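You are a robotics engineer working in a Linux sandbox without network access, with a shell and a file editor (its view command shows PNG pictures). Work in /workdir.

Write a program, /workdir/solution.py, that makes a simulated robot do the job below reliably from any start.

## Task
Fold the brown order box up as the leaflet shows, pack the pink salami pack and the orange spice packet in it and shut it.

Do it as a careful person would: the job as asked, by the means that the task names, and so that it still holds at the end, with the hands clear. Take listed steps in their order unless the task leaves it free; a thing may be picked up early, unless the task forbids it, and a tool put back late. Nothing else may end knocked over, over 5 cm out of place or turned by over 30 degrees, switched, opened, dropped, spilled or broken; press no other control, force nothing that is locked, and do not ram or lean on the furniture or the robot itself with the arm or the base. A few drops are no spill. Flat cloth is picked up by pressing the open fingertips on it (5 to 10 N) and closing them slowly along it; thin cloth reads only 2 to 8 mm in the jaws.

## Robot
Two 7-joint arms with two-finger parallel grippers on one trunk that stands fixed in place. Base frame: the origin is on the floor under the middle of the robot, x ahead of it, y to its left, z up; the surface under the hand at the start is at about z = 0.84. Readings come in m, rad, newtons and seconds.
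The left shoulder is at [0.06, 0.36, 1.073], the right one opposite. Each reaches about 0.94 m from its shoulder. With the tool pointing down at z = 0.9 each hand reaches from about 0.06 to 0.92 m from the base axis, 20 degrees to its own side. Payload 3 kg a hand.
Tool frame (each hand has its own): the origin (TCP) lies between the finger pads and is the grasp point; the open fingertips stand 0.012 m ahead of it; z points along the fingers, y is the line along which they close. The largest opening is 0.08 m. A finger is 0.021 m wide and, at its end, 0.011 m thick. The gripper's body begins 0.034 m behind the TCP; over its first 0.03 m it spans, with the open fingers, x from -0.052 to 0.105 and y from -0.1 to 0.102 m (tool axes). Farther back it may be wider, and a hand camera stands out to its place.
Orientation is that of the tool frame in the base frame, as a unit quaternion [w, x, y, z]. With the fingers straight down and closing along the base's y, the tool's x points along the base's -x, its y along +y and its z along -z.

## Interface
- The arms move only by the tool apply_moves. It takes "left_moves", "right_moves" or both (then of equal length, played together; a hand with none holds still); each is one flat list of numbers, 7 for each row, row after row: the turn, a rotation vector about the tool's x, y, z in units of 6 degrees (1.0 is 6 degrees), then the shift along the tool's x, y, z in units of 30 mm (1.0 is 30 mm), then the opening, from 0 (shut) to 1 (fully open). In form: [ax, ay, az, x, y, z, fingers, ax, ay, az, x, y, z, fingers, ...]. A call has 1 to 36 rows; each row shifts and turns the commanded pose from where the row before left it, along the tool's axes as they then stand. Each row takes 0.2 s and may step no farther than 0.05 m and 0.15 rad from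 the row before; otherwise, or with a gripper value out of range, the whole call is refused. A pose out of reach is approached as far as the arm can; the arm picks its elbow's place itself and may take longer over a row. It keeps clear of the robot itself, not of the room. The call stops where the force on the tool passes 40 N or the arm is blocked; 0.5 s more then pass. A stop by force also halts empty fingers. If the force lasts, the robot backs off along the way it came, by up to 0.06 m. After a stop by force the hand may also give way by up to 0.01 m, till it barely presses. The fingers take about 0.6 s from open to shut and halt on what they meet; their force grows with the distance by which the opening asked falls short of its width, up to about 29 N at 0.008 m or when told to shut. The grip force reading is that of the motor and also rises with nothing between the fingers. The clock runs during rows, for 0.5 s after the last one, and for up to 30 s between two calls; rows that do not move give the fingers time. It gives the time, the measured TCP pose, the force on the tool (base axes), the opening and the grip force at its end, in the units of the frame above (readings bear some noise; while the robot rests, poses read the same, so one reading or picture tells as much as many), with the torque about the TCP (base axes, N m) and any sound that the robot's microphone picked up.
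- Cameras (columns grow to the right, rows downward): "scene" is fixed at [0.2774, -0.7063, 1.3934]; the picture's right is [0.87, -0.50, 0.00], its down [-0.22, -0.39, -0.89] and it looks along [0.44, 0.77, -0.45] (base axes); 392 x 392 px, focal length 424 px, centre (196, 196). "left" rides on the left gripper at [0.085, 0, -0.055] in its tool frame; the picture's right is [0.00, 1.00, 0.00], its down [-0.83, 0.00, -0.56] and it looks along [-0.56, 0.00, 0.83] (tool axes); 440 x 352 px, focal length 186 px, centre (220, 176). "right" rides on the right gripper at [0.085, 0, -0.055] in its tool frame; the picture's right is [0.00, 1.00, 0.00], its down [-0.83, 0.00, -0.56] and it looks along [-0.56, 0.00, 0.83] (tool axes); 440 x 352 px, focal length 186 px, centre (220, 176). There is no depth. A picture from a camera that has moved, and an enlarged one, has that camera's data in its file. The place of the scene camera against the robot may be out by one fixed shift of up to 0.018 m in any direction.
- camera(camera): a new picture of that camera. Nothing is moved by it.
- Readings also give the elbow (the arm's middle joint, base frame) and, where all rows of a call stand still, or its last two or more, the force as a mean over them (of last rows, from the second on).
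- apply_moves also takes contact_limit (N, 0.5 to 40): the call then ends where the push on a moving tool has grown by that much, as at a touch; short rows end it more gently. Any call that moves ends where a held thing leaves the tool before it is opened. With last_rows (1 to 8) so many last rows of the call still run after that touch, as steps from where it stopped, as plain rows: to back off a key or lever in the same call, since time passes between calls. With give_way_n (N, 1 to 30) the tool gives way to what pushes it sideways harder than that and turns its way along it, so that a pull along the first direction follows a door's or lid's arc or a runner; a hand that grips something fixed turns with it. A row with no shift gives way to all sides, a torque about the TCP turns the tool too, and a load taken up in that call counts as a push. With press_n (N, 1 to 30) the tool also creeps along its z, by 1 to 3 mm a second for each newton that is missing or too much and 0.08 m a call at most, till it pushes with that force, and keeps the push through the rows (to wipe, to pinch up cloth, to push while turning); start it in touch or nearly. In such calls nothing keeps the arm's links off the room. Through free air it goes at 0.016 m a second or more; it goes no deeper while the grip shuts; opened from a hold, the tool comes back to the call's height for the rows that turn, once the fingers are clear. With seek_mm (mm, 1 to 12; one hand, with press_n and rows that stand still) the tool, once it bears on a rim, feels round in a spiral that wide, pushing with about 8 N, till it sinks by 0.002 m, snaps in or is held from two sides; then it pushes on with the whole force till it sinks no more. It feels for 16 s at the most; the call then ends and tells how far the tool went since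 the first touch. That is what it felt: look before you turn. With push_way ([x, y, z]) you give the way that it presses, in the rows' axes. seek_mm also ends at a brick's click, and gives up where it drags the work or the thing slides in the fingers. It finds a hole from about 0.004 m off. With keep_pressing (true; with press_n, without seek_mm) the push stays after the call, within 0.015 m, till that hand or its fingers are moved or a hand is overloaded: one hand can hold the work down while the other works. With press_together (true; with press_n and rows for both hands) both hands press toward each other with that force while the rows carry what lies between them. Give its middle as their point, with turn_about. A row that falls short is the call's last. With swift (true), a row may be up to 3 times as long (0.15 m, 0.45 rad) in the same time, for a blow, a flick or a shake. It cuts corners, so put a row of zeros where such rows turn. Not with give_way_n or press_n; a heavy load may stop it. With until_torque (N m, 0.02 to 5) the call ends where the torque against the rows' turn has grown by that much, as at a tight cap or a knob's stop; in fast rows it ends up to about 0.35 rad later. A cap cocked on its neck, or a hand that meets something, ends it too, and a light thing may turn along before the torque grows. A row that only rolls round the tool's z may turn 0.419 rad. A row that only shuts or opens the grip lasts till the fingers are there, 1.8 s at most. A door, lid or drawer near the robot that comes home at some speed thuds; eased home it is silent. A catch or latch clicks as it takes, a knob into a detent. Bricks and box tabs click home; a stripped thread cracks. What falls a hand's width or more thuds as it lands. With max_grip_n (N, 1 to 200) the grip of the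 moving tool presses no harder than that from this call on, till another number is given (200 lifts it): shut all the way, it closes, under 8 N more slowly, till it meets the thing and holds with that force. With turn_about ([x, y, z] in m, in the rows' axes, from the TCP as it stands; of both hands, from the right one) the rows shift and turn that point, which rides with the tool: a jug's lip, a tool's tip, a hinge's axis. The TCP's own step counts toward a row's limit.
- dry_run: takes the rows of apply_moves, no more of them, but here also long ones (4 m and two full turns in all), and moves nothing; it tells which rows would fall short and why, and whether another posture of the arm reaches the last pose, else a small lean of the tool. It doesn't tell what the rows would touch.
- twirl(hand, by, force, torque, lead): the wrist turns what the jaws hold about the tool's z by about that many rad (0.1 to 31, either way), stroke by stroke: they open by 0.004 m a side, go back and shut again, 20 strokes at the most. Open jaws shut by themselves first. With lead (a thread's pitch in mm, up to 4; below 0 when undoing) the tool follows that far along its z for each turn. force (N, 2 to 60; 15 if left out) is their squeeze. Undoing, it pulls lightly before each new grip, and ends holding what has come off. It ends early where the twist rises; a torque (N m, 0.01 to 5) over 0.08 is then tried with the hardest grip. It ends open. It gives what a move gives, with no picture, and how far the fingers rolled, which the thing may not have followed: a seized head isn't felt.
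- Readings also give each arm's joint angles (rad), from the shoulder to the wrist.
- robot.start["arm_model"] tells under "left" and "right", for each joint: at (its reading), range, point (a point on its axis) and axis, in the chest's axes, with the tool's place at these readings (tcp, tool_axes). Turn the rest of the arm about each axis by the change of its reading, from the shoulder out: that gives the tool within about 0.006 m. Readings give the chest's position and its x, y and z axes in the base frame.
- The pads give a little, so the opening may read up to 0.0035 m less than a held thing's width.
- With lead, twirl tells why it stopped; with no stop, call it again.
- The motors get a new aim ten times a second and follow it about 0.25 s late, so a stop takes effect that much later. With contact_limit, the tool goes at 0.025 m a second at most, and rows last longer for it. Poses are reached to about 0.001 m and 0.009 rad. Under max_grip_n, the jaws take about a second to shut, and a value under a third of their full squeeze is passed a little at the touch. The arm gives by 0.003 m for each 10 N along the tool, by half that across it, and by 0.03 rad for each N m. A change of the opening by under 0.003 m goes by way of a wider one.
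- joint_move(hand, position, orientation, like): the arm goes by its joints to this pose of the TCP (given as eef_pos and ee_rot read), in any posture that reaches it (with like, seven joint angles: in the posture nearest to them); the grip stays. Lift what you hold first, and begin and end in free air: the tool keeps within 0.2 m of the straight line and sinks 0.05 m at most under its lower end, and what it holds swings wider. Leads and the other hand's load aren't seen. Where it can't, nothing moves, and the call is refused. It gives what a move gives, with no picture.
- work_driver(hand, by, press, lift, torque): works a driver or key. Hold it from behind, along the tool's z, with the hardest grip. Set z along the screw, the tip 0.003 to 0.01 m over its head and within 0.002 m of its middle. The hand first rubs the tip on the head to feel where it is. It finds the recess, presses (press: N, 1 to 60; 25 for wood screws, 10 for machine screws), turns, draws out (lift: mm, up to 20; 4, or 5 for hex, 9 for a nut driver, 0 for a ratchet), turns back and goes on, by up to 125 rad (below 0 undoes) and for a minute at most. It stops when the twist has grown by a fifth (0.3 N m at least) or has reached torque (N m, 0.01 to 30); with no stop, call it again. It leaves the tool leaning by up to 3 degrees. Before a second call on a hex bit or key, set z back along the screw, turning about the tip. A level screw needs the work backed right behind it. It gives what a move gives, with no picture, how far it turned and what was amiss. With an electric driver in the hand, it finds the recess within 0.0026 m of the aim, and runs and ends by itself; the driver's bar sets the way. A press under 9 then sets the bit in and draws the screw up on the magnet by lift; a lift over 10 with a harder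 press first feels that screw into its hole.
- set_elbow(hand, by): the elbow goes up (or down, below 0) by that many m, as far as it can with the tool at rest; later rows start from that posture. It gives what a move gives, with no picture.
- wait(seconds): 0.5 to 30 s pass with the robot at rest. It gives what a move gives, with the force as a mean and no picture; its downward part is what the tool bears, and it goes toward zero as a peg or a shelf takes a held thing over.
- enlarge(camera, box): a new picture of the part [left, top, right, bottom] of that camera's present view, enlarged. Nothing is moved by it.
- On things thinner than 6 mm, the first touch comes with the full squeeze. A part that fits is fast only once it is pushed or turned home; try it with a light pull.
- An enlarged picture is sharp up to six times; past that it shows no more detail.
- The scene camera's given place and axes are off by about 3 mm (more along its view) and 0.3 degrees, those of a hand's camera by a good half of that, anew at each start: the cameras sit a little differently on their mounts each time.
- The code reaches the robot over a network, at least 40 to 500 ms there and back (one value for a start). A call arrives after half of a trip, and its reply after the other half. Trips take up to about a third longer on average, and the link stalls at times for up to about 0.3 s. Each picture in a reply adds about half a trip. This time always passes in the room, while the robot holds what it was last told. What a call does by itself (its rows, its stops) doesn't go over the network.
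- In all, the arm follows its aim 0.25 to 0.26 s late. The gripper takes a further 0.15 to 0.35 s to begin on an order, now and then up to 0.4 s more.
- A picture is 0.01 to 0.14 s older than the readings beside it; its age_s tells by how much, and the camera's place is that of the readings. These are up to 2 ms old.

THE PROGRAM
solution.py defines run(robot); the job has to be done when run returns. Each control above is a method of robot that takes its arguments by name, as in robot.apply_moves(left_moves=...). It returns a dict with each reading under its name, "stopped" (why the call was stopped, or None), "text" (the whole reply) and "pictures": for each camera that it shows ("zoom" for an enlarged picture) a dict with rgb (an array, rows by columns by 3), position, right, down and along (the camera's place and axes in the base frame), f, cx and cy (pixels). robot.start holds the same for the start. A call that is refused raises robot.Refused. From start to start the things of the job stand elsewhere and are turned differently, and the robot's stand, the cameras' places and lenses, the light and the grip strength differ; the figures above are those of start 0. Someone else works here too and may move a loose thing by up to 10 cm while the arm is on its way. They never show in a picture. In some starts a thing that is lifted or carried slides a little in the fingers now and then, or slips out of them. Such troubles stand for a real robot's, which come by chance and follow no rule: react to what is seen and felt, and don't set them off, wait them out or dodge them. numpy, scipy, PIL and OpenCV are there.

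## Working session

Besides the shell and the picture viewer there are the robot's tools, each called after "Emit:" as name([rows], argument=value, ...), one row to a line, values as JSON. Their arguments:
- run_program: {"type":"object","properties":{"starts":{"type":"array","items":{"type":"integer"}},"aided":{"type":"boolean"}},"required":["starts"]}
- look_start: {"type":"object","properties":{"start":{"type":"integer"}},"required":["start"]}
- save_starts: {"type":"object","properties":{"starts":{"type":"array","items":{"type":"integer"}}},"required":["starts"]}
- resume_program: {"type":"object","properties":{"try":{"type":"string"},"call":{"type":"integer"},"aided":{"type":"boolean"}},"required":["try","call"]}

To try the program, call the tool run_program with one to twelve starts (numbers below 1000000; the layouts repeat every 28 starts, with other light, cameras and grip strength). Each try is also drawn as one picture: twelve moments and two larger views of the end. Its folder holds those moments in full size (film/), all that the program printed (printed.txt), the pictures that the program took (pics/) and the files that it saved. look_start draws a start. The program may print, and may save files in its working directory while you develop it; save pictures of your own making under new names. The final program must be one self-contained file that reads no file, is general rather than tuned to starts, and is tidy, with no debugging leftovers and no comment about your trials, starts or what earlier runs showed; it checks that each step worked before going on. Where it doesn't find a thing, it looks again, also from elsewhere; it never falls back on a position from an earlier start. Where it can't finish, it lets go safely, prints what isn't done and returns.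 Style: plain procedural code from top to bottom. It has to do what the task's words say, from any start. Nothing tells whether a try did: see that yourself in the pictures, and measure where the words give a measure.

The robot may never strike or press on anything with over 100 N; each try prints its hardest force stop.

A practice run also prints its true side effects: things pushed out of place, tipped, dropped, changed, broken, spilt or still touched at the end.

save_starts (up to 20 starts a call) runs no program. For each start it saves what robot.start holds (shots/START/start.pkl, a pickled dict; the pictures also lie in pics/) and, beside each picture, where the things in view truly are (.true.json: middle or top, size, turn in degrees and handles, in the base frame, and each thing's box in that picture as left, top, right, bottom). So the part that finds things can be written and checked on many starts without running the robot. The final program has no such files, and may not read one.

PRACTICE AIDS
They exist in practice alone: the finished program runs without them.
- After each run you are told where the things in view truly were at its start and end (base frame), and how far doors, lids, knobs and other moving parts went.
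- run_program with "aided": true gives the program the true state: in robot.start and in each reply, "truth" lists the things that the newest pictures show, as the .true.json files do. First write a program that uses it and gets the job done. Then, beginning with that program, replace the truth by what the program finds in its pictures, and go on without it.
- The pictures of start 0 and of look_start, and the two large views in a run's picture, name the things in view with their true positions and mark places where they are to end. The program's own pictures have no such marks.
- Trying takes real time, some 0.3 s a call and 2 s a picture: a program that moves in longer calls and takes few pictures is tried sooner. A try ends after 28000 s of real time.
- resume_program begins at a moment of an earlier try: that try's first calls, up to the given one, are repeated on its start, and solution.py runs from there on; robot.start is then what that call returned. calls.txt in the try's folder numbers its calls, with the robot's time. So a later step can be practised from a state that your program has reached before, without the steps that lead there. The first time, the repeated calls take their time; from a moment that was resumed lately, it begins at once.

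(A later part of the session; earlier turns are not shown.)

```bash
cd /workdir; cat dev/p1_model.py dev/p2_vision.py
```

```text
"""Fold the order box, pack the salami and the spice packet in it, and shut it.

Lengths are in mm, angles in degrees, forces in N. The box frame has its origin on the counter
under the middle of the box's base; u runs to the right, v toward the lid and z up. A hand pose
is (place, axes, opening) in the robot's base frame.
"""
import re
from contextlib import suppress

import cv2
import numpy as np
from scipy.spatial.transform import Rotation

LEFT, RIGHT = -1, 1
BOTH = (LEFT, RIGHT)
NAME = {LEFT: 'left', RIGHT: 'right'}
SHOULDER = {LEFT: np.array([60., 360.]), RIGHT: np.array([60., -360.])}
SHOULDER_HEIGHT = 1073.
CAMERA_PLACE = np.array([85., 0., -55.])
UP = np.array([0., 0., 1.])
CARD = 3.0
NARROW = 4      # the opening of fingers that push as one
FLANK = 13      # how far their outer faces then are from the middle
PACKETS = {'salami pack': (110, 48), 'spice packet': (85, 46)}
PACKET_TOP = 21

# For pushing the flat blank, places in the plane are complex numbers.
BLANK_MIDDLE, BLANK_RADIUS = 50j, 120.      # of the blank's friction on the counter
PUSH_EDGES, PUSH_WAYS = np.array([(side * u + v * 1j, side * du + dv * 1j) for side in BOTH for u, v, du, dv in (
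    (40, 251, 0, -1), (72, 215, -1, 0), (128, 160, -1, 0), (108, 179, -0.33, -0.94), (127.5, -72, -1, 0),
    (65, -107.5, 0, 1), (216, -24, -1, 0), (216, 24, -1, 0), (198, 42, 0, -1), (198, -42, 0, 1),
    (160, 44, 0, -1), (160, -44, 0, 1))]).T
PUSH_LENGTHS = np.array([0, 6, 12, 20, 30, 45, 60, 80, 100, 125, 150])

state = {}      # the box's place and crease angles, and the errors of the cameras' mounts
scene = {}      # the counter, the tray and the leaflet
reading = {}    # the robot's newest readings
aim = {}        # the pose that each hand was last told to take
pressing = {}   # the force with which a hand keeps bearing down
sounds = []     # all that the microphone has heard
done = set()    # the parts of the job that have been checked


class Failed(Exception):
    """A step did not have the effect that it should."""


def require(condition, trouble):
    if not condition:
        raise Failed(trouble)


# ---------------------------------------------------------------- geometry

def cos(angle):
    return np.cos(np.radians(angle))


def sin(angle):
    return np.sin(np.radians(angle))


def unit(angle):
    return np.exp(1j * np.radians(angle))


def bearing(vector):
    return np.degrees(np.arctan2(vector[1], vector[0]))


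def turned(spin):
    """The rotation matrix of a rotation vector."""
    return cv2.Rodrigues(np.radians(np.array(spin, float)))[0]


def rot_x(angle):
    return turned([angle, 0, 0])


def rot_y(angle):
    return turned([0, angle, 0])


def rot_z(angle):
    return turned([0, 0, angle])


def spin_between(axes, other_axes):
    return Rotation.from_matrix(axes.T @ other_axes).as_rotvec(degrees=True)


def tool(azimuth, lean=0):
    """Tool axes with the fingers down and the camera toward `azimuth`, leaning toward the camera."""
    return rot_z(azimuth) @ np.diag([1., -1., -1.]) @ rot_y(-lean)


def box_origin():
    return np.array([state['x'], state['y'], scene['height']])


def to_box(point):
    return (point - box_origin()) @ rot_z(state['yaw'])


def put(point, axes, opening=NARROW, spot=(0, 0, 12)):
    """The pose that brings `spot` of the tool (the fingertips) to `point` of the box frame."""
    frame = rot_z(state['yaw'])
    return box_origin() + frame @ point - frame @ axes @ spot, frame @ axes, opening


def backed_off(pose, distance, rise=0):
    place, axes, opening = pose
    return place - distance * axes[:, 2] + rise * UP, axes, opening


def shifted(hand, shift):
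    """The hand's present aim, shifted along the box's axes."""
    place, axes, opening = aim[hand]
    return place + rot_z(state['yaw']) @ shift, axes, opening


# ---------------------------------------------------------------- the box

def mirrored(half):
    return half + [(-u, v) for u, v in half[::-1]]


def make_panels():
    """For each panel of the blank: its parent, a point and the axis of its crease, and its outline."""
    ear = [(85, 49.5), (124, 49.5), (127.5, 53), (127.5, 88.5), (102, 103.5), (85, 104.5)]
    wing = [(77, 109), (90, 112), (100, 117), (110, 125), (120, 136), (128, 147), (128, 172), (77, 190)]
    tuck = [(72, 197), (72, 229), (70.3, 237.4), (65.6, 244.6), (58.4, 249.3), (50, 251)]
    inner = [(156.1, 44), (216, 41.5), (216, 10), (219, 9), (219, -9), (216, -10), (216, -41.5), (156.1, -44)]
    panels = {
        'base': (None, (0, 0), (0, 0), mirrored([(88.3, -46.4), (88.3, 46.4)])),
        'front wall': ('base', (0, -46.4), (-1, 0), mirrored([(85, -46.4), (85, -107.5), (12, -107.5), (7, -100)])),
        'back wall': ('base', (0, 46.4), (1, 0), mirrored([(85, 46.4), (85, 107.3)])),
        'lid': ('back wall', (0, 107.3), (1, 0), mirrored([(77, 107.3), (77, 197)])),
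        'tuck': ('lid', (0, 197), (1, 0), mirrored(tuck))}
    for side in BOTH:
        for name, parent, crease, outline in (
                ('front ear', 'front wall', 84.9, [(u, -v) for u, v in ear]),
                ('back ear', 'back wall', 84.9, ear),
                ('wing', 'lid', 77, wing),
                ('outer wall', 'base', 88.3, [(88.3, 48), (149.3, 48), (149.3, -48), (88.3, -48)]),
                ('wall top', ('outer wall', side), 149.3, [(149.3, 48), (156.1, 44), (156.1, -44), (149.3, -48)]),
                ('inner wall', ('wall top', side), 156.1, inner)):
            panels[name, side] = (parent, (side * crease, 0), (0, -side), [(side * u, v) for u, v in outline])
    return panels


def make_rim():
    """Points along all panels' outlines: their panel's number, their place and the outline's direction."""
    numbers, places, directions = [], [], []
    for number, (_, _, _, outline) in enumerate(PANELS.values()):
        corners = np.c_[outline, np.zeros(len(outline))]
        for start, end in zip(corners, np.roll(corners, -1, 0)):
            length = np.linalg.norm(end - start)
            for along in np.arange(2.5, length - 2, 4):
                numbers.append(number)
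                places.append(start + (end - start) * along / length)
                directions.append((end - start) / length)
    return np.array(numbers), np.array(places), np.array(directions)


PANELS = make_panels()
CREASES = [name for name in PANELS if name != 'base']
RIM_PANEL, RIM_PLACE, RIM_DIRECTION = make_rim()


def panel_frames(guess):
    """For each panel the rotation and the shift that take points of the flat blank into the base frame."""
    frames = {'base': (rot_z(guess['yaw']), np.array([guess['x'], guess['y'], scene['height']]))}
    for name in CREASES:
        parent, crease, axis, _ = PANELS[name]
        axes, origin = frames[parent]
        fold = turned(guess[name] * np.array([*axis, 0]))
        pivot = np.array([*crease, CARD / 2])
        frames[name] = (axes @ fold, origin + axes @ (pivot - fold @ pivot))
    return frames


def card_point(name, u, v):
    """Where a point of a panel now is, in the box frame."""
    axes, origin = panel_frames(state)[name]
    return to_box(origin + axes @ [u, v, CARD / 2])


def lid_elevation():
    """The angle at which the lid rises from straight back: 90 when upright, 180 when shut."""
    return state['back wall'] + state['lid']


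def lid_hinge(back_wall):
    return np.array([0, 46.4 + 61 * cos(back_wall), 1.5 + 61 * sin(back_wall)])


# ---------------------------------------------------------------- pictures

def colour_shares(rgb):
    """The shares of red, green and blue in each pixel, with the picture's colour cast taken out."""
    pixels = cv2.GaussianBlur(rgb.astype(np.float32), (0, 0), 0.6) + 2
    shares = pixels / pixels.sum(2, keepdims=True)
    grey = np.full(3, 1 / 3)
    for limit in (0.07, 0.03):
        grey = np.median(shares[np.abs(shares - grey).max(2) < limit], axis=0)
    pixels /= 3 * grey.astype(np.float32)
    return pixels, pixels / pixels.sum(2, keepdims=True)


def closed(mask):
    return cv2.morphologyEx(mask.astype(np.uint8), cv2.MORPH_CLOSE, np.ones((5, 5), np.uint8))


def with_warm_holes(mask, tint):
    """The mask of the card, with the print on it and the packets in it."""
    count, holes, stats, _ = cv2.connectedComponentsWithStats(1 - mask, connectivity=4)
    area = stats[:, cv2.CC_STAT_AREA]
    warm = np.bincount(holes.ravel(), tint.ravel(), count) > 25 * area
    return mask | (warm & (area < mask.size / 10))[holes]


def make_view(picture, hand):
    """A picture with its camera's data, and its masks of the card and of the two packets."""
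    pixels, shares = colour_shares(picture['rgb'])
    red, green, blue = np.moveaxis(shares, 2, 0)
    warmth = red - blue
    hue = (green - blue) / np.maximum(warmth, 1e-3)
    tint = pixels[..., 0] - pixels[..., 2]
    brown = (warmth > 0.085) & (warmth < 0.36) & (hue > 0.3) & (hue < 0.85)
    orange = (((warmth > 0.36) & (tint > 45)) | ((warmth > 0.22) & (tint > 115))) & (hue > 0.2) & (hue < 0.8)
    pink = (pixels[..., 0] - pixels[..., 1] > 33) & (red - green < 0.25) & (hue < 0.15)
    card = brown & (1 - cv2.dilate(closed(orange), np.ones((5, 5), np.uint8)))
    return {'hand': hand, 'place': np.array(picture['position']) * 1000,
            'axes': np.array([picture['right'], picture['down'], picture['along']]).T,
            'focal': picture['f'], 'centre': np.array([picture['cx'], picture['cy']]) - 0.5,
            'tint': tint, 'card': with_warm_holes(card, tint), 'salami pack': closed(pink), 'spice packet': closed(orange)}


def camera_frame(view, guess):
    error = [guess['mount', view['hand'], k] for k in range(6)]
    return view['place'] + view['axes'] @ error[:3], view['axes'] @ turned(error[3:])


def project(view, points, guess):
    place, axes = camera_frame(view, guess)
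    local = (points - place) @ axes
    return view['centre'] + view['focal'] * local[..., :2] / np.maximum(local[..., 2:], 20)


def unproject(view, pixels, height):
    """The places of pixels on the level plane `height` above the counter."""
    place, axes = camera_frame(view, state)
    rays = np.c_[(pixels - view['centre']) / view['focal'], np.ones(len(pixels))] @ axes.T
    return place + rays * (scene['height'] + height - place[2]) / np.minimum(rays[:, 2:], -0.05)


def sample(image, pixels):
    pixels = pixels.astype(np.float32)
    return cv2.remap(image, pixels[..., 0], pixels[..., 1], cv2.INTER_LINEAR, borderMode=cv2.BORDER_REPLICATE)


def blobs(mask, least=30):
    """The pixels of each patch of a mask, the largest patch first."""
    count, labels, stats, _ = cv2.connectedComponentsWithStats(mask)
    order = sorted(range(1, count), key=lambda k: -stats[k, cv2.CC_STAT_AREA])
    return [np.argwhere(labels == k)[:, ::-1] for k in order if stats[k, cv2.CC_STAT_AREA] >= least]


def silhouette(view, guess):
    """The mask that the box would give in a view."""
    mask = np.zeros_like(view['card'])
    for name, (axes, origin) in panel_frames(guess).items():
        outline = PANELS[name][3]
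        for face in (0, CARD):
            corners = project(view, np.c_[outline, np.full(len(outline), face)] @ axes.T + origin, guess)
            cv2.fillPoly(mask, [np.round(corners * 8).astype(np.int32)], 1, shift=3)
    return mask


def mismatch(views, guess):
    """The pixels in which the pictures differ from the guessed box, as a share of the box's."""
    masks = [silhouette(view, guess) for view in views]
    wrong = sum(np.count_nonzero(mask != view['card']) for mask, view in zip(masks, views))
    return wrong / max(1, sum(np.count_nonzero(view['card']) for view in views))


def covered(views):
    """The share of the box's silhouette in which the pictures do show card."""
    masks = [silhouette(view, state) for view in views]
    shown = sum(np.count_nonzero(mask & view['card']) for mask, view in zip(masks, views))
    return shown / max(1, sum(np.count_nonzero(mask) for mask in masks))


def rim_points(guess, chosen, places):
    axes, origins = (np.array(part)[RIM_PANEL[chosen]] for part in zip(*panel_frames(guess).values()))
    return np.einsum('nij,nj->ni', axes, places) + origins


def match_edges(view, reach):
    """Pair points on the silhouette's border with the card's nearest edge in the picture."""
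    chosen = np.tile(np.arange(len(RIM_PANEL)), 2)
    lower, upper, ahead = (project(view, rim_points(state, chosen, RIM_PLACE[chosen] + step), state)
                           for step in (0, CARD * UP, RIM_DIRECTION[chosen]))
    normal = (ahead - lower)[:, ::-1] * [1, -1] * np.repeat([[1], [-1]], len(RIM_PANEL), 0)
    normal /= np.linalg.norm(normal, axis=1, keepdims=True) + 1e-9
    on_top = np.sum((upper - lower) * normal, axis=1) > 0
    pixel = np.where(on_top[:, None], upper, lower)
    places = RIM_PLACE[chosen] + np.outer(on_top, CARD * UP)

    beyond = pixel[:, None] + normal[:, None] * np.array([[2], [3.5], [5]])
    in_sight = np.all((pixel > 4) & (pixel < np.array(view['card'].shape[::-1]) - 5), axis=1)
    border = in_sight & ~sample(silhouette(view, state), beyond).any(1)

    steps = np.arange(-reach - 2, reach + 2.1, 0.5)
    card = sample(view['card'], pixel[:, None] + normal[:, None] * steps[:, None]) > 0
    ends = card[:, 1:-4] & card[:, 2:-3] & ~card[:, 3:-2] & ~card[:, 5:]
    offset = steps[2:-3][np.argmin(np.where(ends, np.abs(steps[2:-3]), np.inf), axis=1)]

    steps = np.arange(-2.5, 2.6, 0.5)
    tint = sample(view['tint'], pixel[:, None] + normal[:, None] * (offset[:, None] + steps)[..., None])
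    fall = np.maximum(-np.diff(tint), 0) ** 2 + 1e-9
    offset = offset + fall @ (steps[1:] - 0.25) / fall.sum(1)
    keep = border & ends.any(1)
    return chosen[keep], places[keep], normal[keep], (pixel + normal * offset[:, None])[keep]


def edge_errors(views, matches, guess):
    return np.concatenate([
        np.sum((project(view, rim_points(guess, chosen, places), guess) - seen) * normal, axis=1) + guess['blur']
        for view, (chosen, places, normal, seen) in zip(views, matches)])


def within_limits(guess):
    """Once both side walls are locked, the front and the back wall have little play."""
    if any(('inner wall', side) not in done for side in BOTH):
        return guess
    return {**guess, **{name: np.clip(guess[name], 80, 92) for name in ('front wall', 'back wall')}}


def fit_edges(views, spreads, reaches=(16, 12, 8, 5, 4, 3, 2, 2)):
    """Move the entries of the state that `spreads` names till the box's outline lies on the edges seen."""
    keys, spread = list(spreads), np.array(list(spreads.values()), float)
    start = np.array([state[key] for key in keys])
    for reach in reaches:
        matches = [match_edges(view, reach) for view in views]
        errors = edge_errors(views, matches, state)
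        require(len(errors) > 40, 'the box is not in sight')
        slopes = np.array([edge_errors(views, matches, {**state, key: state[key] + 0.05}) - errors
                           for key in keys]).T / 0.05
        now = np.array([state[key] for key in keys])
        change = np.zeros(len(keys))
        for _ in range(4):
            weighted = slopes.T / (1 + ((errors + slopes @ change) / (0.25 * reach)) ** 2) ** 2
            change = np.linalg.solve(weighted @ slopes + np.diag(spread ** -2),
                                     (start - now) * spread ** -2 - weighted @ errors)
        state.update(within_limits({**state, **dict(zip(keys, now + change))}))


def search_place(views, turns):
    """Find the box anew, wherever the largest patch of card is."""
    patches = blobs(views[0]['card'], 500)
    require(patches, 'the box is not in sight')
    middle = unproject(views[0], patches[0], 10).mean(0)
    guesses = [dict(state)]
    for turn in turns:
        guess = {**state, 'x': middle[0], 'y': middle[1], 'yaw': state['yaw'] + turn}
        for _ in range(3):
            pixels = np.argwhere(silhouette(views[0], guess))[:, ::-1]
            if len(pixels):
                shift = middle - unproject(views[0], pixels, 10).mean(0)
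                guess.update(x=guess['x'] + shift[0], y=guess['y'] + shift[1])
        guesses.append(guess)
    state.update(min(guesses, key=lambda guess: mismatch(views, guess)))


def search_folds(views):
    """Try other angles of the back wall, lid and tuck, each with and without taking the next panel along."""
    for creases in 2 * [('back wall',), ('back wall', 'lid'), ('lid',), ('lid', 'tuck'), ('tuck',)]:
        def bent(change):
            return within_limits({**state, **{name: state[name] + sign * change for name, sign in zip(creases, (1, -1))}})

        state.update(bent(min(range(-32, 33, 4), key=lambda change: mismatch(views, bent(change)) + 6e-4 * abs(change))))


def fit_folds(views, expected, before):
    """Fit the box to the pictures from about its present place; gives the mismatch that is left."""
    for name, angle in expected.items():
        angles = np.arange(min(angle, before[name]) - 12, max(angle, before[name]) + 13, 4)
        state[name] = min(angles, key=lambda a: mismatch(views, {**state, name: a}) + 5e-5 * abs(a - angle))
    if state['back wall'] > 30:
        search_folds(views)
    loose = [name for name in CREASES if state[name] != 0 and name not in done]
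    fit_edges(views, {'x': 20, 'y': 20, 'yaw': 10, **dict.fromkeys(loose, 4)})
    return mismatch(views, state)


def fit_box(views, expected):
    """Measure the box's place and folds; `expected` holds the angles that the last step should have left."""
    before, fits = dict(state), []
    state.update(expected)
    in_doubt = covered(views) < 0.8
    with suppress(Failed):
        fits.append((fit_folds(views, expected, before), dict(state)))
    if in_doubt or not fits:
        state.update({**before, **expected})
        search_place(views, range(-30, 31, 6))
        fits.append((fit_folds(views, expected, before) + 0.01, dict(state)))
    state.update(min(fits, key=lambda fit: fit[0])[1])
    require(covered(views) > 0.6, 'the box does not look as it should')


def find_packets(view):
    """For each packet in a view, the middle of its top and the bearing of its long side."""
    found = {}
    for name, (length, width) in PACKETS.items():
        for pixels in blobs(view[name]):
            points = unproject(view, pixels, PACKET_TOP)[:, :2].astype(np.float32)
            middle, sides, angle = cv2.minAreaRect(points)
            filled = cv2.contourArea(cv2.convexHull(points)) > 0.8 * sides[0] * sides[1]
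            near = np.linalg.norm(middle - view['place'][:2]) < 400
            if near and filled and abs(max(sides) - length) < 14 and abs(min(sides) - width) < 16:
                found.setdefault(name, (np.array(middle), (angle + 90 * (sides[1] > sides[0]) - 20) % 180 - 160))
    return found
```

```bash
cd /workdir; cat dev/build.py; cat dev/sec.sh; cat dev/sum.sh; ls runs | tail -30
```

```text
"""build.py [final] [trace] [joints] [noretry] [stop=STEP] [resume=RUN:STEP]"""
import sys, glob, pickle, base64, zlib, py_compile
A=sys.argv[1:]; opt=dict(a.split('=') for a in A if '=' in a)
src='\n'.join(open(f).read().rstrip('\n')+'\n\n' for f in sorted(glob.glob('/workdir/dev/p[0-9]_*.py'))).rstrip('\n')+'\n'
if 'final' not in A:
    res=None
    if 'resume' in opt:
        r,step=opt['resume'].split(':'); d=glob.glob(f'/workdir/runs/{r}*')[0]
        raw=open(f'{d}/at_{step}.pkl','rb').read(); res=(step,base64.b64encode(zlib.compress(raw)).decode())
        print('resume',d.split('/')[-1],'call',pickle.loads(raw)['n'])
    src+=f"\nTRACE={'trace' in A}; JOINTS={'joints' in A}; NO_RETRY={'noretry' in A}; STOP_AT={opt.get('stop')!r}; RESUME={res!r}\n"+open('/workdir/dev/hook.py').read()
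    if 'extra' in opt: src+=open('/workdir/dev/'+opt['extra']).read()
open('/workdir/solution.py','w').write(src); py_compile.compile('/workdir/solution.py',doraise=True)
# sec.sh RUN START FROM TO [q] : log lines of calls FROM..TO (joints only with q)
awk -v a=$3 -v b=$4 '{ if ($1 ~ /^[0-9]+$/) n=$1+0; if (n>=a && n<=b) print }' /workdir/runs/$(printf %03d $1)_start$2/log.txt | sed -E "s/the force on the tool passed its limit/FORCE/; s/\(the readings are from after the stop\)//; s/; the commanded pose.*//; s/ cov[0-9.]+ mis/ m/; s/ [0-9.]+s \|\|/ ||/; s/ \| box -?0,-?0,-?0$//; $([ -z "$5" ] && echo 's/ q[-0-9.,]+ / /')" | cut -c1-210
# sum.sh RUN : summary of each start of a run
for d in /workdir/runs/$(printf %03d $1)_*; do echo "#### $(basename $d)"; grep -E "^==|PRINT|!!|REFUSED|Error|FIT${2}" $d/log.txt | sed -E 's/ q[-0-9.,]+ / /; s/ cov[0-9.]+ mis/ m/; s/ [0-9.]+s \|\|/ ||/' | cut -c1-${3:-200}; done
067_start25
067_start27
067_start3
067_start9
068_start10
069_start0
069_start10
069_start11
069_start14
069_start15
069_start18
069_start25
069_start27
069_start3
069_start6
069_start7
069_start8
070_start27
071_start30
071_start32
071_start33
071_start36
071_start37
071_start41
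071_start44
071_start45
071_start49
071_start50
071_start51
071_start54
```

```bash
cd /workdir; grep -n "^==\|PRINT\|!!" runs/071_start51/log.txt | cut -c1-220; echo; grep -n "^==\|PRINT\|!!" runs/071_start36/log.txt | cut -c1-220; cat dev/hook.py | head -120
```

```text
1:== survey call 0 t=0 real 0s
23:== lay_blank_ready call 23 t=54.3 real 94s
38:== calibrate call 37 t=106.3 real 308s
50:== raise_back_wall call 53 t=137.1 real 366s
91:== fold_front_wall call 94 t=218.5 real 599s
111: 115 fold_front_wall:982 L -19,-10,33.8 F-1,-12,21 w4.6 q0.1,0.5,0.4,1.9,-0.3,0.8,0.6 |  !! ['stopped in row 9 (left hand): the force on the tool passed its limit at 40 N (the readings are from after the stop); the c
121:== build_right_side call 125 t=286.6 real 744s
189: 193 click_home:1108 R 86,-11,21.6 F5,-3,18 w9.8 q0.7,0.6,-0.1,1.8,-0.0,0.6,0.6 |  !! ['heard: click']
200:== open_lid_wide call 203 t=442.5 real 1230s
212:== build_left_side call 215 t=466.1 real 1291s
257: 260 click_home:1108 L -85,-11,18.2 F1,-1,8 w9.5 q-0.3,0.6,0.7,1.9,-0.5,0.8,0.7 |  !! ['heard: click']
273:== prepare_right_wing call 276 t=590.8 real 1637s
298:== prepare_left_wing call 301 t=643.3 real 1723s
300: 303 take_side_wall:1207 R 80,-22,67.5 F0,-0,2 w29.7 q1.0,0.5,-0.5,2.0,-1.0,0.1,1.5 |  !! ['stopped in row 5 (right hand): the force on the tool passed its limit at 54 N (the readings are from after the stop); the co
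301:PRINT prepare_left_wing: the right hand was stopped: stopped in row 5 (right hand): the force on the tool passed its limit at 54 N (the readings are from after the stop); the commanded pose is now the measured one
313: 316 take_side_wall:1207 R 80,-20,68.1 F2,-0,4 w29.8 q0.7,0.5,-0.2,2.0,-1.1,0.2,1.6 |  !! ['stopped in row 5 (right hand): the force on the tool passed its limit at 48 N (the readings are from after the stop); the co
314:PRINT prepare_left_wing: the right hand was stopped: stopped in row 5 (right hand): the force on the tool passed its limit at 48 N (the readings are from after the stop); the commanded pose is now the measured one
325: 328 take_side_wall:1207 R 79,-22,66.6 F-1,1,2 w30.4 q1.1,0.6,-0.6,2.0,-0.3,0.0,1.0 |  !! ['stopped in row 5 (right hand): the force on the tool passed its limit at 46 N (the readings are from after the stop); the co
326:PRINT prepare_left_wing: the right hand was stopped: stopped in row 5 (right hand): the force on the tool passed its limit at 46 N (the readings are from after the stop); the commanded pose is now the measured one
333:PRINT Not done: prepare left wing, prepare tuck, pack salami, pack spice, bring lid over, shut lid
334:== end call 334 t=703.3 real 1784s

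1:== survey call 0 t=0 real 5s
23:== lay_blank_ready call 23 t=49.5 real 119s
68:== calibrate call 67 t=185.2 real 566s
80:== raise_back_wall call 83 t=213.2 real 610s
121:== fold_front_wall call 124 t=286.1 real 762s
149:== build_right_side call 153 t=346.0 real 888s
216: 220 click_home:1108 R 84,-11,23.5 F2,-1,10 w9.6 q0.4,0.7,0.5,1.7,-0.6,0.8,1.2 |  !! ['heard: click']
227:== open_lid_wide call 230 t=491.7 real 1310s
239:== build_left_side call 242 t=514.4 real 1363s
281: 284 squeeze_side:1093 L -84,-11,25.5 F-2,1,0 w8.7 q0.1,0.2,-0.0,2.4,0.0,0.6,0.1 |  !! ['stopped in row 3 (right hand): the force on the tool passed its limit at 40 N (the readings are from after the stop); the comma
282:PRINT build_left_side: the left hand was stopped: stopped in row 3 (right hand): the force on the tool passed its limit at 40 N (the readings are from after the stop); the commanded pose is now the measured one
295:PRINT build_left_side: the right hand did not get hold of the front wall
308:PRINT build_left_side: the right hand did not get hold of the front wall
315:PRINT Not done: build left side, prepare right wing, prepare left wing, prepare tuck, pack salami, pack spice, bring lid over, shut lid
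316:== end call 316 t=660.6 real 1671s

# ================= dev hook =================
import pickle, base64, sys, time, traceback, zlib
np.set_printoptions(precision=1, suppress=True, linewidth=220)
TR = {}
DEV = dict(n=0, fits=0, t0=time.time(), clock=0)
def log(*a):
    with open('log.txt', 'a') as f: print(*a, file=f)
def short(name):
    if isinstance(name, str): return {'front wall': 'FW', 'back wall': 'BW', 'lid': 'L', 'tuck': 'TF'}.get(name, name)
    return 'LR'[name[1] > 0] + {'front ear': 'FE', 'back ear': 'BE', 'wing': 'W', 'outer wall': 'OW', 'wall top': 'WT', 'inner wall': 'IW'}[name[0]]
def true_name(name):
    if isinstance(name, str): return {'tuck': 'tuck flap'}.get(name, name)
    return NAME[name[1]] + ' ' + {'wing': 'lid wing'}.get(name[0], name[0])
def true_state():
    out = {}
    b = TR.get('brown order box')
    if b and not b.get('old'):
        c = np.array(b['centre'][:2]) * 1000; a = b['yaw']; P = [c]
        for n, l in {'front wall': (0, -46.4), 'back wall': (0, 46.4), 'left outer wall': (-88.3, 0), 'right outer wall': (88.3, 0)}.items():
            if n in TR and not TR[n].get('old'): P.append(np.array(TR[n]['pivot'][:2]) * 1000 - rot_z(a)[:2, :2] @ l)
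        c = np.mean(P, 0); out.update(x=c[0], y=c[1], yaw=a, tilt=b.get('tilt'))
    for name in CREASES:
        t = TR.get(true_name(name))
        if t and not t.get('old') and 'now' in t: out[name] = t['now']
    return out
def angles_text(s, skip_done=True):
    return ' '.join(f'{short(n)}={s[n]:.0f}' for n in CREASES if n in s and abs(s[n]) > 0.9 and not (skip_done and n in done and abs(s[n] - 90) < 4))
def true_text():
    s = true_state(); text = angles_text(s)
    if 'x' in s:
        d = to_box(np.array([s['x'], s['y'], 840]))
        text += f" | box {d[0]:.0f},{d[1]:.0f},{(s['yaw'] - state['yaw'] + 180) % 360 - 180:.0f}" + (f" tilt {s['tilt']}" if s['tilt'] else '')
    for n in ('pink salami pack', 'orange spice packet'):
        if n in TR and not TR[n].get('old'):
            d = to_box(np.array(TR[n]['centre']) * 1000)
            if abs(d[0]) < 150 and abs(d[1]) < 150: text += f" | {n.split()[1]} {d} {(TR[n]['yaw'] - state['yaw'] + 90) % 180 - 90:.0f} t{TR[n].get('tilt')}"
    return text
class Proxy:
    def __init__(self, robot):
        self.robot, self.start, self.Refused = robot, robot.start, robot.Refused
        self.take(robot.start)
    def take(self, r):
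        if 'truth' in r:
            tt = r['truth']; tt = tt['things'] if isinstance(tt, dict) else tt
            for t in TR.values(): t['old'] = True
            for t in tt: TR[t['name'].replace('brown order box ', '')] = dict(t)
        DEV['clock'] = r.get('clock') or DEV['clock']
    def peek(self):
        if 'truth' in self.start:
            DEV['n'] += 1; self.take(self.robot.camera(camera='scene'))
    def __getattr__(self, method):
        def call(**k):
            try: r = getattr(self.robot, method)(**k)
            except self.Refused as e:
                DEV['n'] += 1; log('  REFUSED', method, str(e)[:300]); raise
            DEV['n'] += 1; self.take(r)
            if method in ('apply_moves', 'joint_move'):
                hand = LEFT if 'left_moves' in k or k.get('hand') == 'left' else RIGHT
                n = DEV['n']
                if TRACE: self.peek()
                f = [s for s in traceback.extract_stack() if s.name not in ('call', 'move', 'push', 'grip', 'push_till_felt', 'sink_to')][-1]
                q = r[NAME[hand] + '_ee_rot']; axes = Rotation.from_quat([q[1], q[2], q[3], q[0]]).as_matrix()
                tip = to_box(np.array(r[NAME[hand] + '_eef_pos']) * 1000 + 12 * axes[:, 2])
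                F = np.array(r.get(NAME[hand] + '_mean force', r[NAME[hand] + '_ft_force'])) @ rot_z(state['yaw'])
                ex = [l.replace("hand out of reach, approached as far as the arm can", "OOR")[:170] for l in r['text'].split('\n') if l.strip() and not l.startswith(('left_', 'right_', 'chest', 'clock', 'taken')) and 'force on the tool changed' not in l and 'times;' not in l and 'stops so far' not in l and 'joints allow' not in l]
                log(f" {n} {f.name}:{f.lineno} {NAME[hand][0].upper()} {tip[0]:.0f},{tip[1]:.0f},{tip[2]:.1f} F{F[0]:.0f},{F[1]:.0f},{F[2]:.0f} w{r[NAME[hand] + '_gripper_width'] * 1000:.1f}",
                    ('q' + ','.join(f'{x:.1f}' for x in r[NAME[hand] + '_joint angles'])) if JOINTS else '', '|', true_text() if TRACE else '', *(['!!', ex] if ex else []))
            return r
        return call
_make_view = make_view
def make_view(picture, hand):
    view = _make_view(picture, hand)
    view['raw'] = {k: (np.array(picture[k]) if k != 'rgb' else np.array(picture['rgb'], np.uint8)) for k in ('rgb', 'position', 'right', 'down', 'along', 'f', 'cx', 'cy')}
    return view
_fit_box = fit_box
def fit_box(views, *args, **kw):
    DEV['fits'] += 1; before = dict(state); DEV['robot'].peek(); true = true_state(); t0 = time.time()
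    try: _fit_box(views, *args, **kw)
    finally:
        pickle.dump(dict(views=[(v['raw'], v['hand']) for v in views], args=args, kw=kw, before=before, after=dict(state), true=true, scene=dict(scene), done=set(done), step=DEV.get('step'), reading=dict(reading)),
                    open(f"fit{DEV['fits']:03d}.pkl", 'wb'))
        err = ''
        if 'x' in true: err = f"err {state['x'] - true['x']:.1f},{state['y'] - true['y']:.1f},{(state['yaw'] - true['yaw'] + 180) % 360 - 180:.1f} "
        err += ' '.join(f'{short(n)}{state[n] - true[n]:+.0f}' for n in CREASES if n in true and abs(state[n] - true[n]) > 2.5 and n not in done)
        log(f" FIT{DEV['fits']} {''.join(NAME[v['hand']][0] for v in views)} {state['x']:.0f},{state['y']:.0f},{state['yaw']:.1f} {angles_text(state)} cov{covered(views):.2f} mis{mismatch(views, state):.2f} {time.time() - t0:.1f}s || {err}")
_attempt = attempt
def attempt(robot, step):
    DEV['step'] = step.__name__
    log(f"== {step.__name__} call {DEV['n']} t={DEV['clock']} real {time.time() - DEV['t0']:.0f}s")
    pickle.dump(dict(state=state, scene=scene, aim=aim, done=done, sounds=sounds, reading=reading, n=DEV['n'], fits=DEV['fits']), open(f'at_{step.__name__}.pkl', 'wb'))
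    if step.__name__ == STOP_AT: return False
    ok = _attempt(robot, step)
    if step.__name__ in ('survey', 'calibrate'):
        log('  scene', {k: np.round(v, 1).tolist() for k, v in scene.items()}, 'mount', np.round([state['mount', h, k] for h in BOTH for k in range(6)], 2).tolist(), 'blur %.2f' % state['blur'])
    return ok
_print = print
def print(*a, **k):
    if not k: log('PRINT', *a)
    _print(*a, **k)
_let_go = let_go
def let_go(robot):
    if NO_RETRY: raise SystemExit
    _let_go(robot)
_run = run
_begin = begin
def begin(robot):
    _begin(robot)
    if RESUME:
        saved = pickle.loads(zlib.decompress(base64.b64decode(RESUME[1])))
        state.update(saved['state']); scene.update(saved['scene']); aim.update(saved['aim']); done.update(saved['done']); sounds.extend(saved['sounds'])
        for h in BOTH:
            if h not in reading: reading[h] = saved['reading'][h]
        DEV.update(n=saved['n'], fits=saved['fits'])
        STEPS[:] = STEPS[[s.__name__ for s in STEPS].index(RESUME[0]):]
def run(robot):
    DEV['robot'] = proxy = Proxy(robot)
    if RESUME and 'left_eef_pos' not in robot.start:
        saved = pickle.loads(zlib.decompress(base64.b64decode(RESUME[1]))); reading.update(saved['reading'])
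    try: _run(proxy)
```

```bash
cd /workdir; sh dev/sec.sh 71 51 272 335 q; echo; sh dev/sec.sh 71 36 276 300 q
```

```text
 272 go_near:573 L -177,21,346.0 F0,0,0 w79.5 q-0.9,0.5,1.3,1.5,-0.2,1.4,-1.2 | 
 273 swing_to:511 L -176,21,345.7 F0,1,-0 w79.5 q-0.3,0.2,0.4,1.5,0.3,1.4,-1.5 | 
 275 go_near:573 R 178,21,347.7 F-0,0,1 w79.9 q0.1,0.3,0.2,1.4,0.3,1.3,-1.3 | 
 FIT19 lr 663,66,-90.7 FW=87 BW=81 L=-47 TF=-2 m0.27 || 
== prepare_right_wing call 276 t=590.8 real 1637s
 277 take_side_wall:1206 L -86,-30,84.3 F0,0,0 w30.0 q0.1,0.3,0.3,2.2,-0.4,0.5,0.6 | 
 278 take_side_wall:1207 L -86,-16,36.8 F0,0,0 w30.0 q0.1,0.4,0.2,2.1,-0.5,0.4,0.7 | 
 279 take_side_wall:1208 L -86,-16,36.9 F-0,0,0 w8.9 q0.1,0.4,0.2,2.1,-0.4,0.4,0.7 | 
 280 bear_down:535 L -86,-16,36.8 F-1,-2,13 w8.9 q0.1,0.4,0.2,2.1,-0.5,0.4,0.7 | 
 281 go_near:573 R 176,20,347.7 F-1,0,0 w79.9 q0.1,0.3,0.2,1.4,0.3,1.3,-1.3 | 
 FIT20 r 661,69,-90.6 FW=87 BW=80 L=-46 TF=-2 m0.38 || 
 283 fold_wing:1270 R 150,69,78.9 F-1,1,0 w79.9 q0.0,0.7,0.3,1.6,0.8,0.9,-1.9 | 
 284 fold_wing:1271 R 111,74,69.3 F0,0,0 w79.9 q0.1,0.7,0.3,1.6,0.8,0.8,-1.9 | 
 285 fold_wing:1272 R 104,61,104.9 F1,1,-1 w32.7 q0.1,0.6,0.3,1.6,0.8,0.8,-1.8 | 
 286 fold_wing:1274 R 105,70,105.6 F1,1,-1 w23.8 q0.0,0.8,0.3,1.4,0.8,1.1,-1.6 | 
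 287 pinch:545 R 105,71,106.0 F0,-0,1 w2.3 q0.0,0.8,0.3,1.4,0.8,1.1,-1.6 | 
 288 fold_wing:1276 R 78,62,116.6 F3,0,2 w2.3 q0.9,0.6,-0.5,1.6,0.1,0.7,0.5 | 
 289 fold_wing:1277 R 78,61,116.3 F1,-0,0 w12.4 q0.9,0.6,-0.5,1.6,0.1,0.7,0.5 | 
 290 fold_wing:1278 R 31,79,120.8 F2,-0,0 w55.6 q0.6,0.7,-0.1,1.5,0.5,0.6,-0.0 | 
 291 fold_wing:1279 R 13,97,91.4 F2,-0,3 w56.0 q0.6,0.8,-0.1,1.4,0.5,0.6,0.0 | 
 292 fold_wing:1280 R 55,73,126.4 F1,1,-1 w55.9 q0.5,0.6,-0.1,1.6,0.6,0.6,-0.1 | 
 293 fold_wing:1281 R 66,45,164.4 F1,1,0 w55.9 q0.6,0.5,-0.1,1.7,0.5,0.6,-0.0 | 
 294 fold_wing:1282 R 147,16,244.1 F-0,-1,0 w55.9 q0.5,0.2,-0.1,1.9,0.5,0.7,-0.1 | 
 295 ease_off:541 L -84,-13,36.5 F0,1,4 w8.9 q0.1,0.4,0.2,2.1,-0.5,0.4,0.7 | 
 296 release:1007 L -84,-13,36.5 F-0,0,0 w24.1 q0.1,0.4,0.2,2.1,-0.5,0.4,0.7 | 
 297 release:1008 L -82,-30,91.2 F0,1,0 w24.1 q0.1,0.3,0.3,2.2,-0.4,0.5,0.6 | 
 298 go_near:573 L -177,18,348.1 F-1,-0,-0 w80.0 q-0.3,0.2,0.5,1.5,0.3,1.4,-1.5 | 
 300 go_near:573 R 176,20,347.3 F-0,-0,0 w79.6 q0.3,0.3,-0.0,1.4,0.4,1.3,-1.4 | 
 FIT21 lr 662,68,-90.5 FW=87 BW=81 L=-42 TF=-2 RW=94 m0.26 || 
== prepare_left_wing call 301 t=643.3 real 1723s
 302 take_side_wall:1206 R 85,-48,77.0 F0,-1,1 w29.7 q1.0,0.4,-0.5,2.1,-1.0,0.2,1.6 | 
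 303 take_side_wall:1207 R 80,-22,67.5 F0,-0,2 w29.7 q1.0,0.5,-0.5,2.0,-1.0,0.1,1.5 |  !! ['stopped in row 5 (right hand): FORCE at 54 N 
PRINT prepare_left_wing: the right hand was stopped: stopped in row 5 (right hand): FORCE at 54 N 
 304 ease_off:541 L -177,18,347.7 F0,0,0 w80.0 q-0.3,0.2,0.4,1.5,0.3,1.4,-1.5 | 
 305 let_go:1527 L -177,18,347.7 F-0,0,-0 w80.0 q-0.3,0.2,0.4,1.5,0.3,1.4,-1.5 | 
 306 let_go:1531 L -196,17,393.6 F0,0,0 w80.0 q-0.3,0.2,0.4,1.4,0.3,1.5,-1.5 | 
 307 ease_off:541 R 81,-22,66.9 F0,-0,0 w29.8 q1.0,0.5,-0.5,2.0,-1.0,0.1,1.5 | 
 308 let_go:1527 R 81,-22,66.9 F0,0,0 w45.7 q1.0,0.5,-0.5,2.0,-1.0,0.1,1.5 | 
 309 let_go:1531 R 200,-52,210.7 F1,0,-0 w45.7 q0.9,-0.0,-0.5,2.3,-0.9,0.3,1.1 | 
 310 go_near:573 L -175,19,348.1 F0,-1,1 w80.0 q-0.3,0.2,0.4,1.5,0.3,1.4,-1.5 | 
 312 go_near:573 R 175,20,346.9 F-0,-1,1 w79.9 q0.8,0.3,-0.7,1.4,0.6,1.4,-1.5 | 
 313 swing_to:511 R 176,20,348.2 F-1,-0,-1 w79.9 q0.0,0.3,0.3,1.4,0.3,1.3,-1.3 | 
 FIT22 lr 679,73,-89.3 FW=90 BW=81 L=-40 TF=-1 m0.26 || 
 315 take_side_wall:1206 R 83,-43,78.1 F-1,-0,-1 w30.2 q0.7,0.4,-0.2,2.0,-1.1,0.3,1.6 | 
 316 take_side_wall:1207 R 80,-20,68.1 F2,-0,4 w29.8 q0.7,0.5,-0.2,2.0,-1.1,0.2,1.6 |  !! ['stopped in row 5 (right hand): FORCE at 48 N 
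PRINT prepare_left_wing: the right hand was stopped: stopped in row 5 (right hand): FORCE at 48 N 
 317 ease_off:541 L -170,6,348.1 F0,-0,-0 w80.0 q-0.3,0.2,0.4,1.5,0.3,1.4,-1.5 | 
 318 let_go:1527 L -170,6,348.1 F-0,-0,0 w80.0 q-0.3,0.2,0.4,1.5,0.3,1.4,-1.5 | 
 319 let_go:1531 L -194,6,394.2 F0,-0,1 w80.0 q-0.3,0.2,0.4,1.4,0.3,1.5,-1.5 | 
 320 ease_off:541 R 80,-20,68.6 F0,-1,1 w30.5 q0.7,0.5,-0.2,2.0,-1.1,0.2,1.6 | 
 321 let_go:1527 R 80,-20,69.0 F0,0,-0 w46.1 q0.7,0.5,-0.2,2.0,-1.1,0.2,1.6 | 
 322 let_go:1531 R 200,-52,211.7 F-1,-0,0 w46.1 q0.6,0.0,-0.2,2.3,-0.8,0.3,1.1 | 
 323 go_near:573 L -177,20,348.2 F0,0,0 w80.0 q-0.3,0.3,0.4,1.5,0.3,1.4,-1.5 | 
 325 go_near:573 R 176,19,348.5 F-1,1,-0 w79.8 q0.4,0.4,-0.1,1.3,0.4,1.4,-1.4 | 
 FIT23 lr 694,78,-88.6 FW=91 BW=81 L=-39 TF=-2 m0.26 || 
 327 take_side_wall:1206 R 84,-46,76.4 F-0,-0,0 w30.1 q1.2,0.6,-0.7,2.1,-0.3,0.1,1.0 | 
 328 take_side_wall:1207 R 79,-22,66.6 F-1,1,2 w30.4 q1.1,0.6,-0.6,2.0,-0.3,0.0,1.0 |  !! ['stopped in row 5 (right hand): FORCE at 46 N 
PRINT prepare_left_wing: the right hand was stopped: stopped in row 5 (right hand): FORCE at 46 N 
 329 ease_off:541 L -172,7,348.1 F-0,-0,-0 w80.0 q-0.3,0.3,0.4,1.5,0.3,1.4,-1.5 | 
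 330 let_go:1527 L -172,7,348.1 F0,0,-0 w80.0 q-0.3,0.3,0.4,1.5,0.3,1.4,-1.5 | 
 331 let_go:1531 L -196,8,395.9 F0,0,1 w80.0 q-0.3,0.3,0.4,1.3,0.3,1.5,-1.5 | 
 332 ease_off:541 R 79,-22,67.1 F-0,-0,0 w30.1 q1.1,0.6,-0.6,2.0,-0.3,0.0,1.0 | 
 333 let_go:1527 R 79,-22,67.2 F0,-0,0 w46.0 q1.1,0.6,-0.6,2.0,-0.3,0.0,1.0 | 
 334 let_go:1531 R 196,-56,212.2 F0,0,-1 w46.0 q1.4,0.1,-1.0,2.3,-0.6,0.2,0.9 | 
PRINT Not done: prepare left wing, prepare tuck, pack salami, pack spice, bring lid over, shut lid
== end call 334 t=703.3 real 1784s

 276 raise_side:1071 L -27,-23,78.0 F-2,-1,2 w36.0 q0.2,0.1,-0.1,2.4,0.8,0.7,-0.5 | 
 277 raise_side:1072 L -143,-21,106.6 F-1,-0,1 w39.8 q0.1,0.0,-0.2,2.4,0.5,0.8,-0.4 | 
 278 go_near:573 L -173,17,348.0 F-0,1,-1 w80.1 q0.1,-0.1,-0.3,1.9,0.3,1.4,-1.8 | 
 FIT23 l 579,213,-88.7 FW=86 BW=85 L=-49 TF=-2 LFE=85 LBE=80 LOW=46 LWT=31 m0.14 || 
 280 roll_side:1085 L -222,-12,93.0 F1,1,-0 w63.9 q-0.0,0.1,-0.1,2.4,0.0,0.7,-0.1 | 
 281 roll_side:1086 L -93,-12,56.5 F0,2,3 w63.9 q0.1,0.1,-0.0,2.4,0.0,0.6,0.1 | 
 282 roll_side:1087 L -76,-10,51.8 F-1,1,2 w31.9 q0.1,0.2,0.0,2.4,0.0,0.6,0.2 | 
 283 roll_side:1088 L -79,-12,23.9 F1,-1,2 w24.4 q0.1,0.2,0.0,2.4,0.0,0.6,0.2 | 
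 284 squeeze_side:1093 L -84,-11,25.5 F-2,1,0 w8.7 q0.1,0.2,-0.0,2.4,0.0,0.6,0.1 |  !! ['stopped in row 3 (right hand): FORCE at 40 N 
PRINT build_left_side: the left hand was stopped: stopped in row 3 (right hand): FORCE at 40 N 
 285 ease_off:541 R 52,-47,39.6 F3,-2,1 w2.5 q0.0,0.8,0.8,1.9,-0.4,0.3,-0.7 | 
 286 let_go:1527 R 51,-48,39.7 F1,-0,0 w18.6 q0.1,0.8,0.8,1.9,-0.4,0.3,-0.7 | 
 287 let_go:1531 R 191,-53,209.0 F0,0,-0 w18.6 q-0.8,0.4,1.5,2.2,-0.0,0.6,-1.0 | 
 288 ease_off:541 L -83,-11,25.4 F0,-0,-0 w8.7 q0.1,0.2,-0.0,2.4,0.0,0.6,0.1 | 
 289 let_go:1527 L -83,-11,25.7 F0,-0,0 w24.5 q0.1,0.2,0.0,2.4,0.0,0.6,0.1 | 
 290 let_go:1531 L -202,-11,208.8 F-1,-1,-1 w25.2 q0.0,-0.1,-0.1,2.2,-0.0,1.0,-0.1 | 
 291 go_near:573 L -176,22,345.0 F0,0,-0 w80.1 q0.1,-0.1,-0.3,1.8,0.3,1.4,-1.8 | 
 293 go_near:573 R 178,18,348.1 F-2,0,0 w80.0 q-0.5,0.5,1.2,1.5,-0.2,1.2,-0.8 | 
 FIT24 lr 501,394,-83.4 FW=90 BW=88 L=-82 TF=-2 LFE=85 LBE=80 LOW=46 LWT=31 m0.37 || 
 295 hold_front_wall:997 R 70,-45,79.8 F0,-1,0 w32.6 q0.4,1.0,0.8,1.5,-0.5,0.6,-0.5 | 
 296 hold_front_wall:998 R 49,-44,39.9 F-0,-0,0 w32.6 q0.4,1.1,0.8,1.4,-0.5,0.6,-0.5 | 
 297 pinch:545 R 48,-45,39.7 F0,-0,0 w0.0 q0.5,1.1,0.8,1.4,-0.5,0.6,-0.5 | 
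PRINT build_left_side: the right hand did not get hold of the front wall
 298 ease_off:541 L 16,92,345.6 F-0,-0,-0 w80.1 q0.1,-0.1,-0.3,1.8,0.3,1.4,-1.8 | 
 299 let_go:1527 L 16,92,345.6 F-1,-0,0 w80.1 q0.1,-0.1,-0.3,1.8,0.3,1.4,-1.8 | 
 300 let_go:1531 L -182,114,393.2 F0,0,-0 w80.1 q-0.1,0.2,-0.5,1.4,0.4,1.8,-2.1 | 
```

```bash
cd /workdir; for d in runs/071_*; do echo $d; grep -A4 "^== prepare_left_wing" $d/log.txt | grep take_side | cut -c1-110; grep -B1 "^== prepare_left_wing" $d/log.txt | head -1 | cut -c1-60; done
```

```text
runs/071_start30
 291 take_side_wall:1206 R 85,-44,76.3 F1,0,-0 w29.6 q0.8,0.4,-0.0,2.0,-1.1,0.5,1.8 | 
 292 take_side_wall:1207 R 84,-17,39.8 F2,-2,7 w29.6 q0.8,0.5,-0.1,1.9,-1.2,0.4,1.8 | 
 293 take_side_wall:1208 R 84,-17,39.9 F-0,-2,7 w9.2 q0.8,0.5,-0.1,1.9,-1.2,0.4,1.8 | 
 FIT19 lr 587,177,-89.2 FW=87 BW=84 L=-46 RW=92 cov0.97 mis0
runs/071_start32
 324 take_side_wall:1206 R 85,-45,79.5 F0,-1,0 w30.0 q0.8,0.4,-0.0,2.0,-1.1,0.5,1.8 | 
 325 take_side_wall:1207 R 83,-15,39.5 F-0,-2,7 w30.0 q0.8,0.5,-0.0,1.9,-1.2,0.5,1.8 | 
 326 take_side_wall:1208 R 84,-15,39.7 F-0,-2,7 w9.0 q0.8,0.5,-0.0,1.9,-1.2,0.5,1.8 | 
 FIT25 lr 586,173,-91.8 FW=86 BW=84 L=-45 RW=92 cov0.96 mis0
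runs/071_start33
 308 take_side_wall:1206 R 84,-45,75.0 F1,-0,0 w30.4 q0.8,0.4,-0.1,2.0,-1.1,0.5,1.8 | 
 309 take_side_wall:1207 R 83,-14,41.4 F-0,-0,3 w30.4 q0.8,0.5,-0.1,1.9,-1.2,0.4,1.8 | 
 310 take_side_wall:1208 R 83,-14,41.5 F0,-0,3 w8.9 q0.8,0.5,-0.1,1.9,-1.2,0.4,1.8 | 
 FIT23 lr 584,175,-89.4 FW=87 BW=84 L=-47 RW=89 cov0.96 mis0
runs/071_start36
runs/071_start37
 291 take_side_wall:1206 R 85,-45,76.5 F-0,-1,-1 w30.6 q0.8,0.5,0.0,1.9,-1.1,0.6,1.7 | 
 292 take_side_wall:1207 R 84,-15,40.3 F-0,-1,4 w30.6 q0.8,0.6,0.0,1.8,-1.1,0.5,1.7 | 
 293 take_side_wall:1208 R 85,-14,40.6 F-0,-1,5 w9.2 q0.8,0.6,0.0,1.8,-1.1,0.5,1.7 | 
 FIT20 lr 582,235,-89.5 FW=87 BW=85 L=-48 RW=93 cov0.96 mis0
runs/071_start41
 305 take_side_wall:1206 R 86,-45,77.2 F-0,-0,-0 w29.9 q0.8,0.4,-0.0,2.0,-1.2,0.5,1.8 | 
 306 take_side_wall:1207 R 85,-14,41.3 F-0,-1,5 w29.9 q0.8,0.5,-0.1,1.9,-1.2,0.4,1.8 | 
 307 take_side_wall:1208 R 85,-14,41.6 F-0,-1,5 w9.1 q0.8,0.5,-0.1,1.9,-1.2,0.4,1.8 | 
 FIT22 lr 583,175,-89.0 FW=87 BW=83 L=-45 RW=91 cov0.96 mis0
runs/071_start44
 295 take_side_wall:1206 R 85,-45,77.0 F-0,-0,0 w30.1 q0.9,0.4,-0.2,2.1,-1.1,0.4,1.7 | 
 296 take_side_wall:1207 R 85,-15,40.6 F-1,-2,5 w30.1 q0.9,0.5,-0.3,2.0,-1.1,0.3,1.7 | 
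 297 take_side_wall:1208 R 85,-15,40.4 F-1,-1,6 w9.3 q0.9,0.5,-0.3,2.0,-1.1,0.3,1.7 | 
 FIT20 lr 625,128,-90.6 FW=87 BW=84 L=-45 TF=1 RW=89 cov0.96
runs/071_start45
 295 take_side_wall:1206 R 86,-44,77.6 F1,0,0 w29.6 q0.6,0.4,0.1,2.1,-1.3,0.4,1.7 | 
 296 take_side_wall:1207 R 85,-15,40.2 F1,-2,5 w29.6 q0.6,0.5,0.1,2.0,-1.3,0.4,1.8 | 
 297 take_side_wall:1208 R 85,-15,40.1 F0,-2,5 w9.1 q0.6,0.5,0.1,2.0,-1.3,0.4,1.8 | 
 FIT21 lr 611,133,-88.2 FW=88 BW=84 L=-46 RW=98 cov0.96 mis0
runs/071_start49
 322 take_side_wall:1206 R 84,-44,78.5 F0,-0,0 w30.0 q0.9,0.5,-0.0,1.9,-1.1,0.5,1.7 | 
 323 take_side_wall:1207 R 85,-15,40.8 F-1,-0,4 w30.0 q0.8,0.6,-0.0,1.8,-1.1,0.5,1.7 | 
 324 take_side_wall:1208 R 85,-15,40.9 F-0,-1,4 w9.1 q0.8,0.6,-0.0,1.8,-1.1,0.5,1.7 | 
 FIT25 lr 575,229,-87.9 FW=87 BW=83 L=-46 RW=94 cov0.96 mis0
runs/071_start50
 310 take_side_wall:1206 R 87,-44,77.9 F-1,-1,1 w30.5 q0.8,0.4,0.1,1.9,-1.1,0.5,1.7 | 
 311 take_side_wall:1207 R 83,-16,40.2 F-1,-1,5 w30.5 q0.7,0.6,0.1,1.8,-1.2,0.5,1.8 | 
 312 take_side_wall:1208 R 83,-15,40.5 F1,-2,5 w9.1 q0.7,0.6,0.1,1.8,-1.2,0.5,1.8 | 
 FIT23 lr 576,219,-87.4 FW=86 BW=84 L=-46 RW=91 cov0.96 mis0
runs/071_start51
 302 take_side_wall:1206 R 85,-48,77.0 F0,-1,1 w29.7 q1.0,0.4,-0.5,2.1,-1.0,0.2,1.6 | 
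 303 take_side_wall:1207 R 80,-22,67.5 F0,-0,2 w29.7 q1.0,0.5,-0.5,2.0,-1.0,0.1,1.5 |  !! ['stopped in row 5 (
 FIT21 lr 662,68,-90.5 FW=87 BW=81 L=-42 TF=-2 RW=94 cov0.96
runs/071_start54
 309 take_side_wall:1206 R 86,-46,79.0 F-0,0,0 w30.5 q0.5,0.4,0.3,2.0,-1.3,0.6,1.8 | 
 310 take_side_wall:1207 R 84,-14,40.0 F1,-2,7 w30.5 q0.5,0.5,0.3,1.9,-1.4,0.6,1.9 | 
 311 take_side_wall:1208 R 83,-14,39.8 F1,-2,7 w9.1 q0.5,0.5,0.3,1.9,-1.4,0.6,1.9 | 
 FIT23 lr 577,178,-88.1 FW=87 BW=84 L=-46 TF=1 RW=92 cov0.96
```

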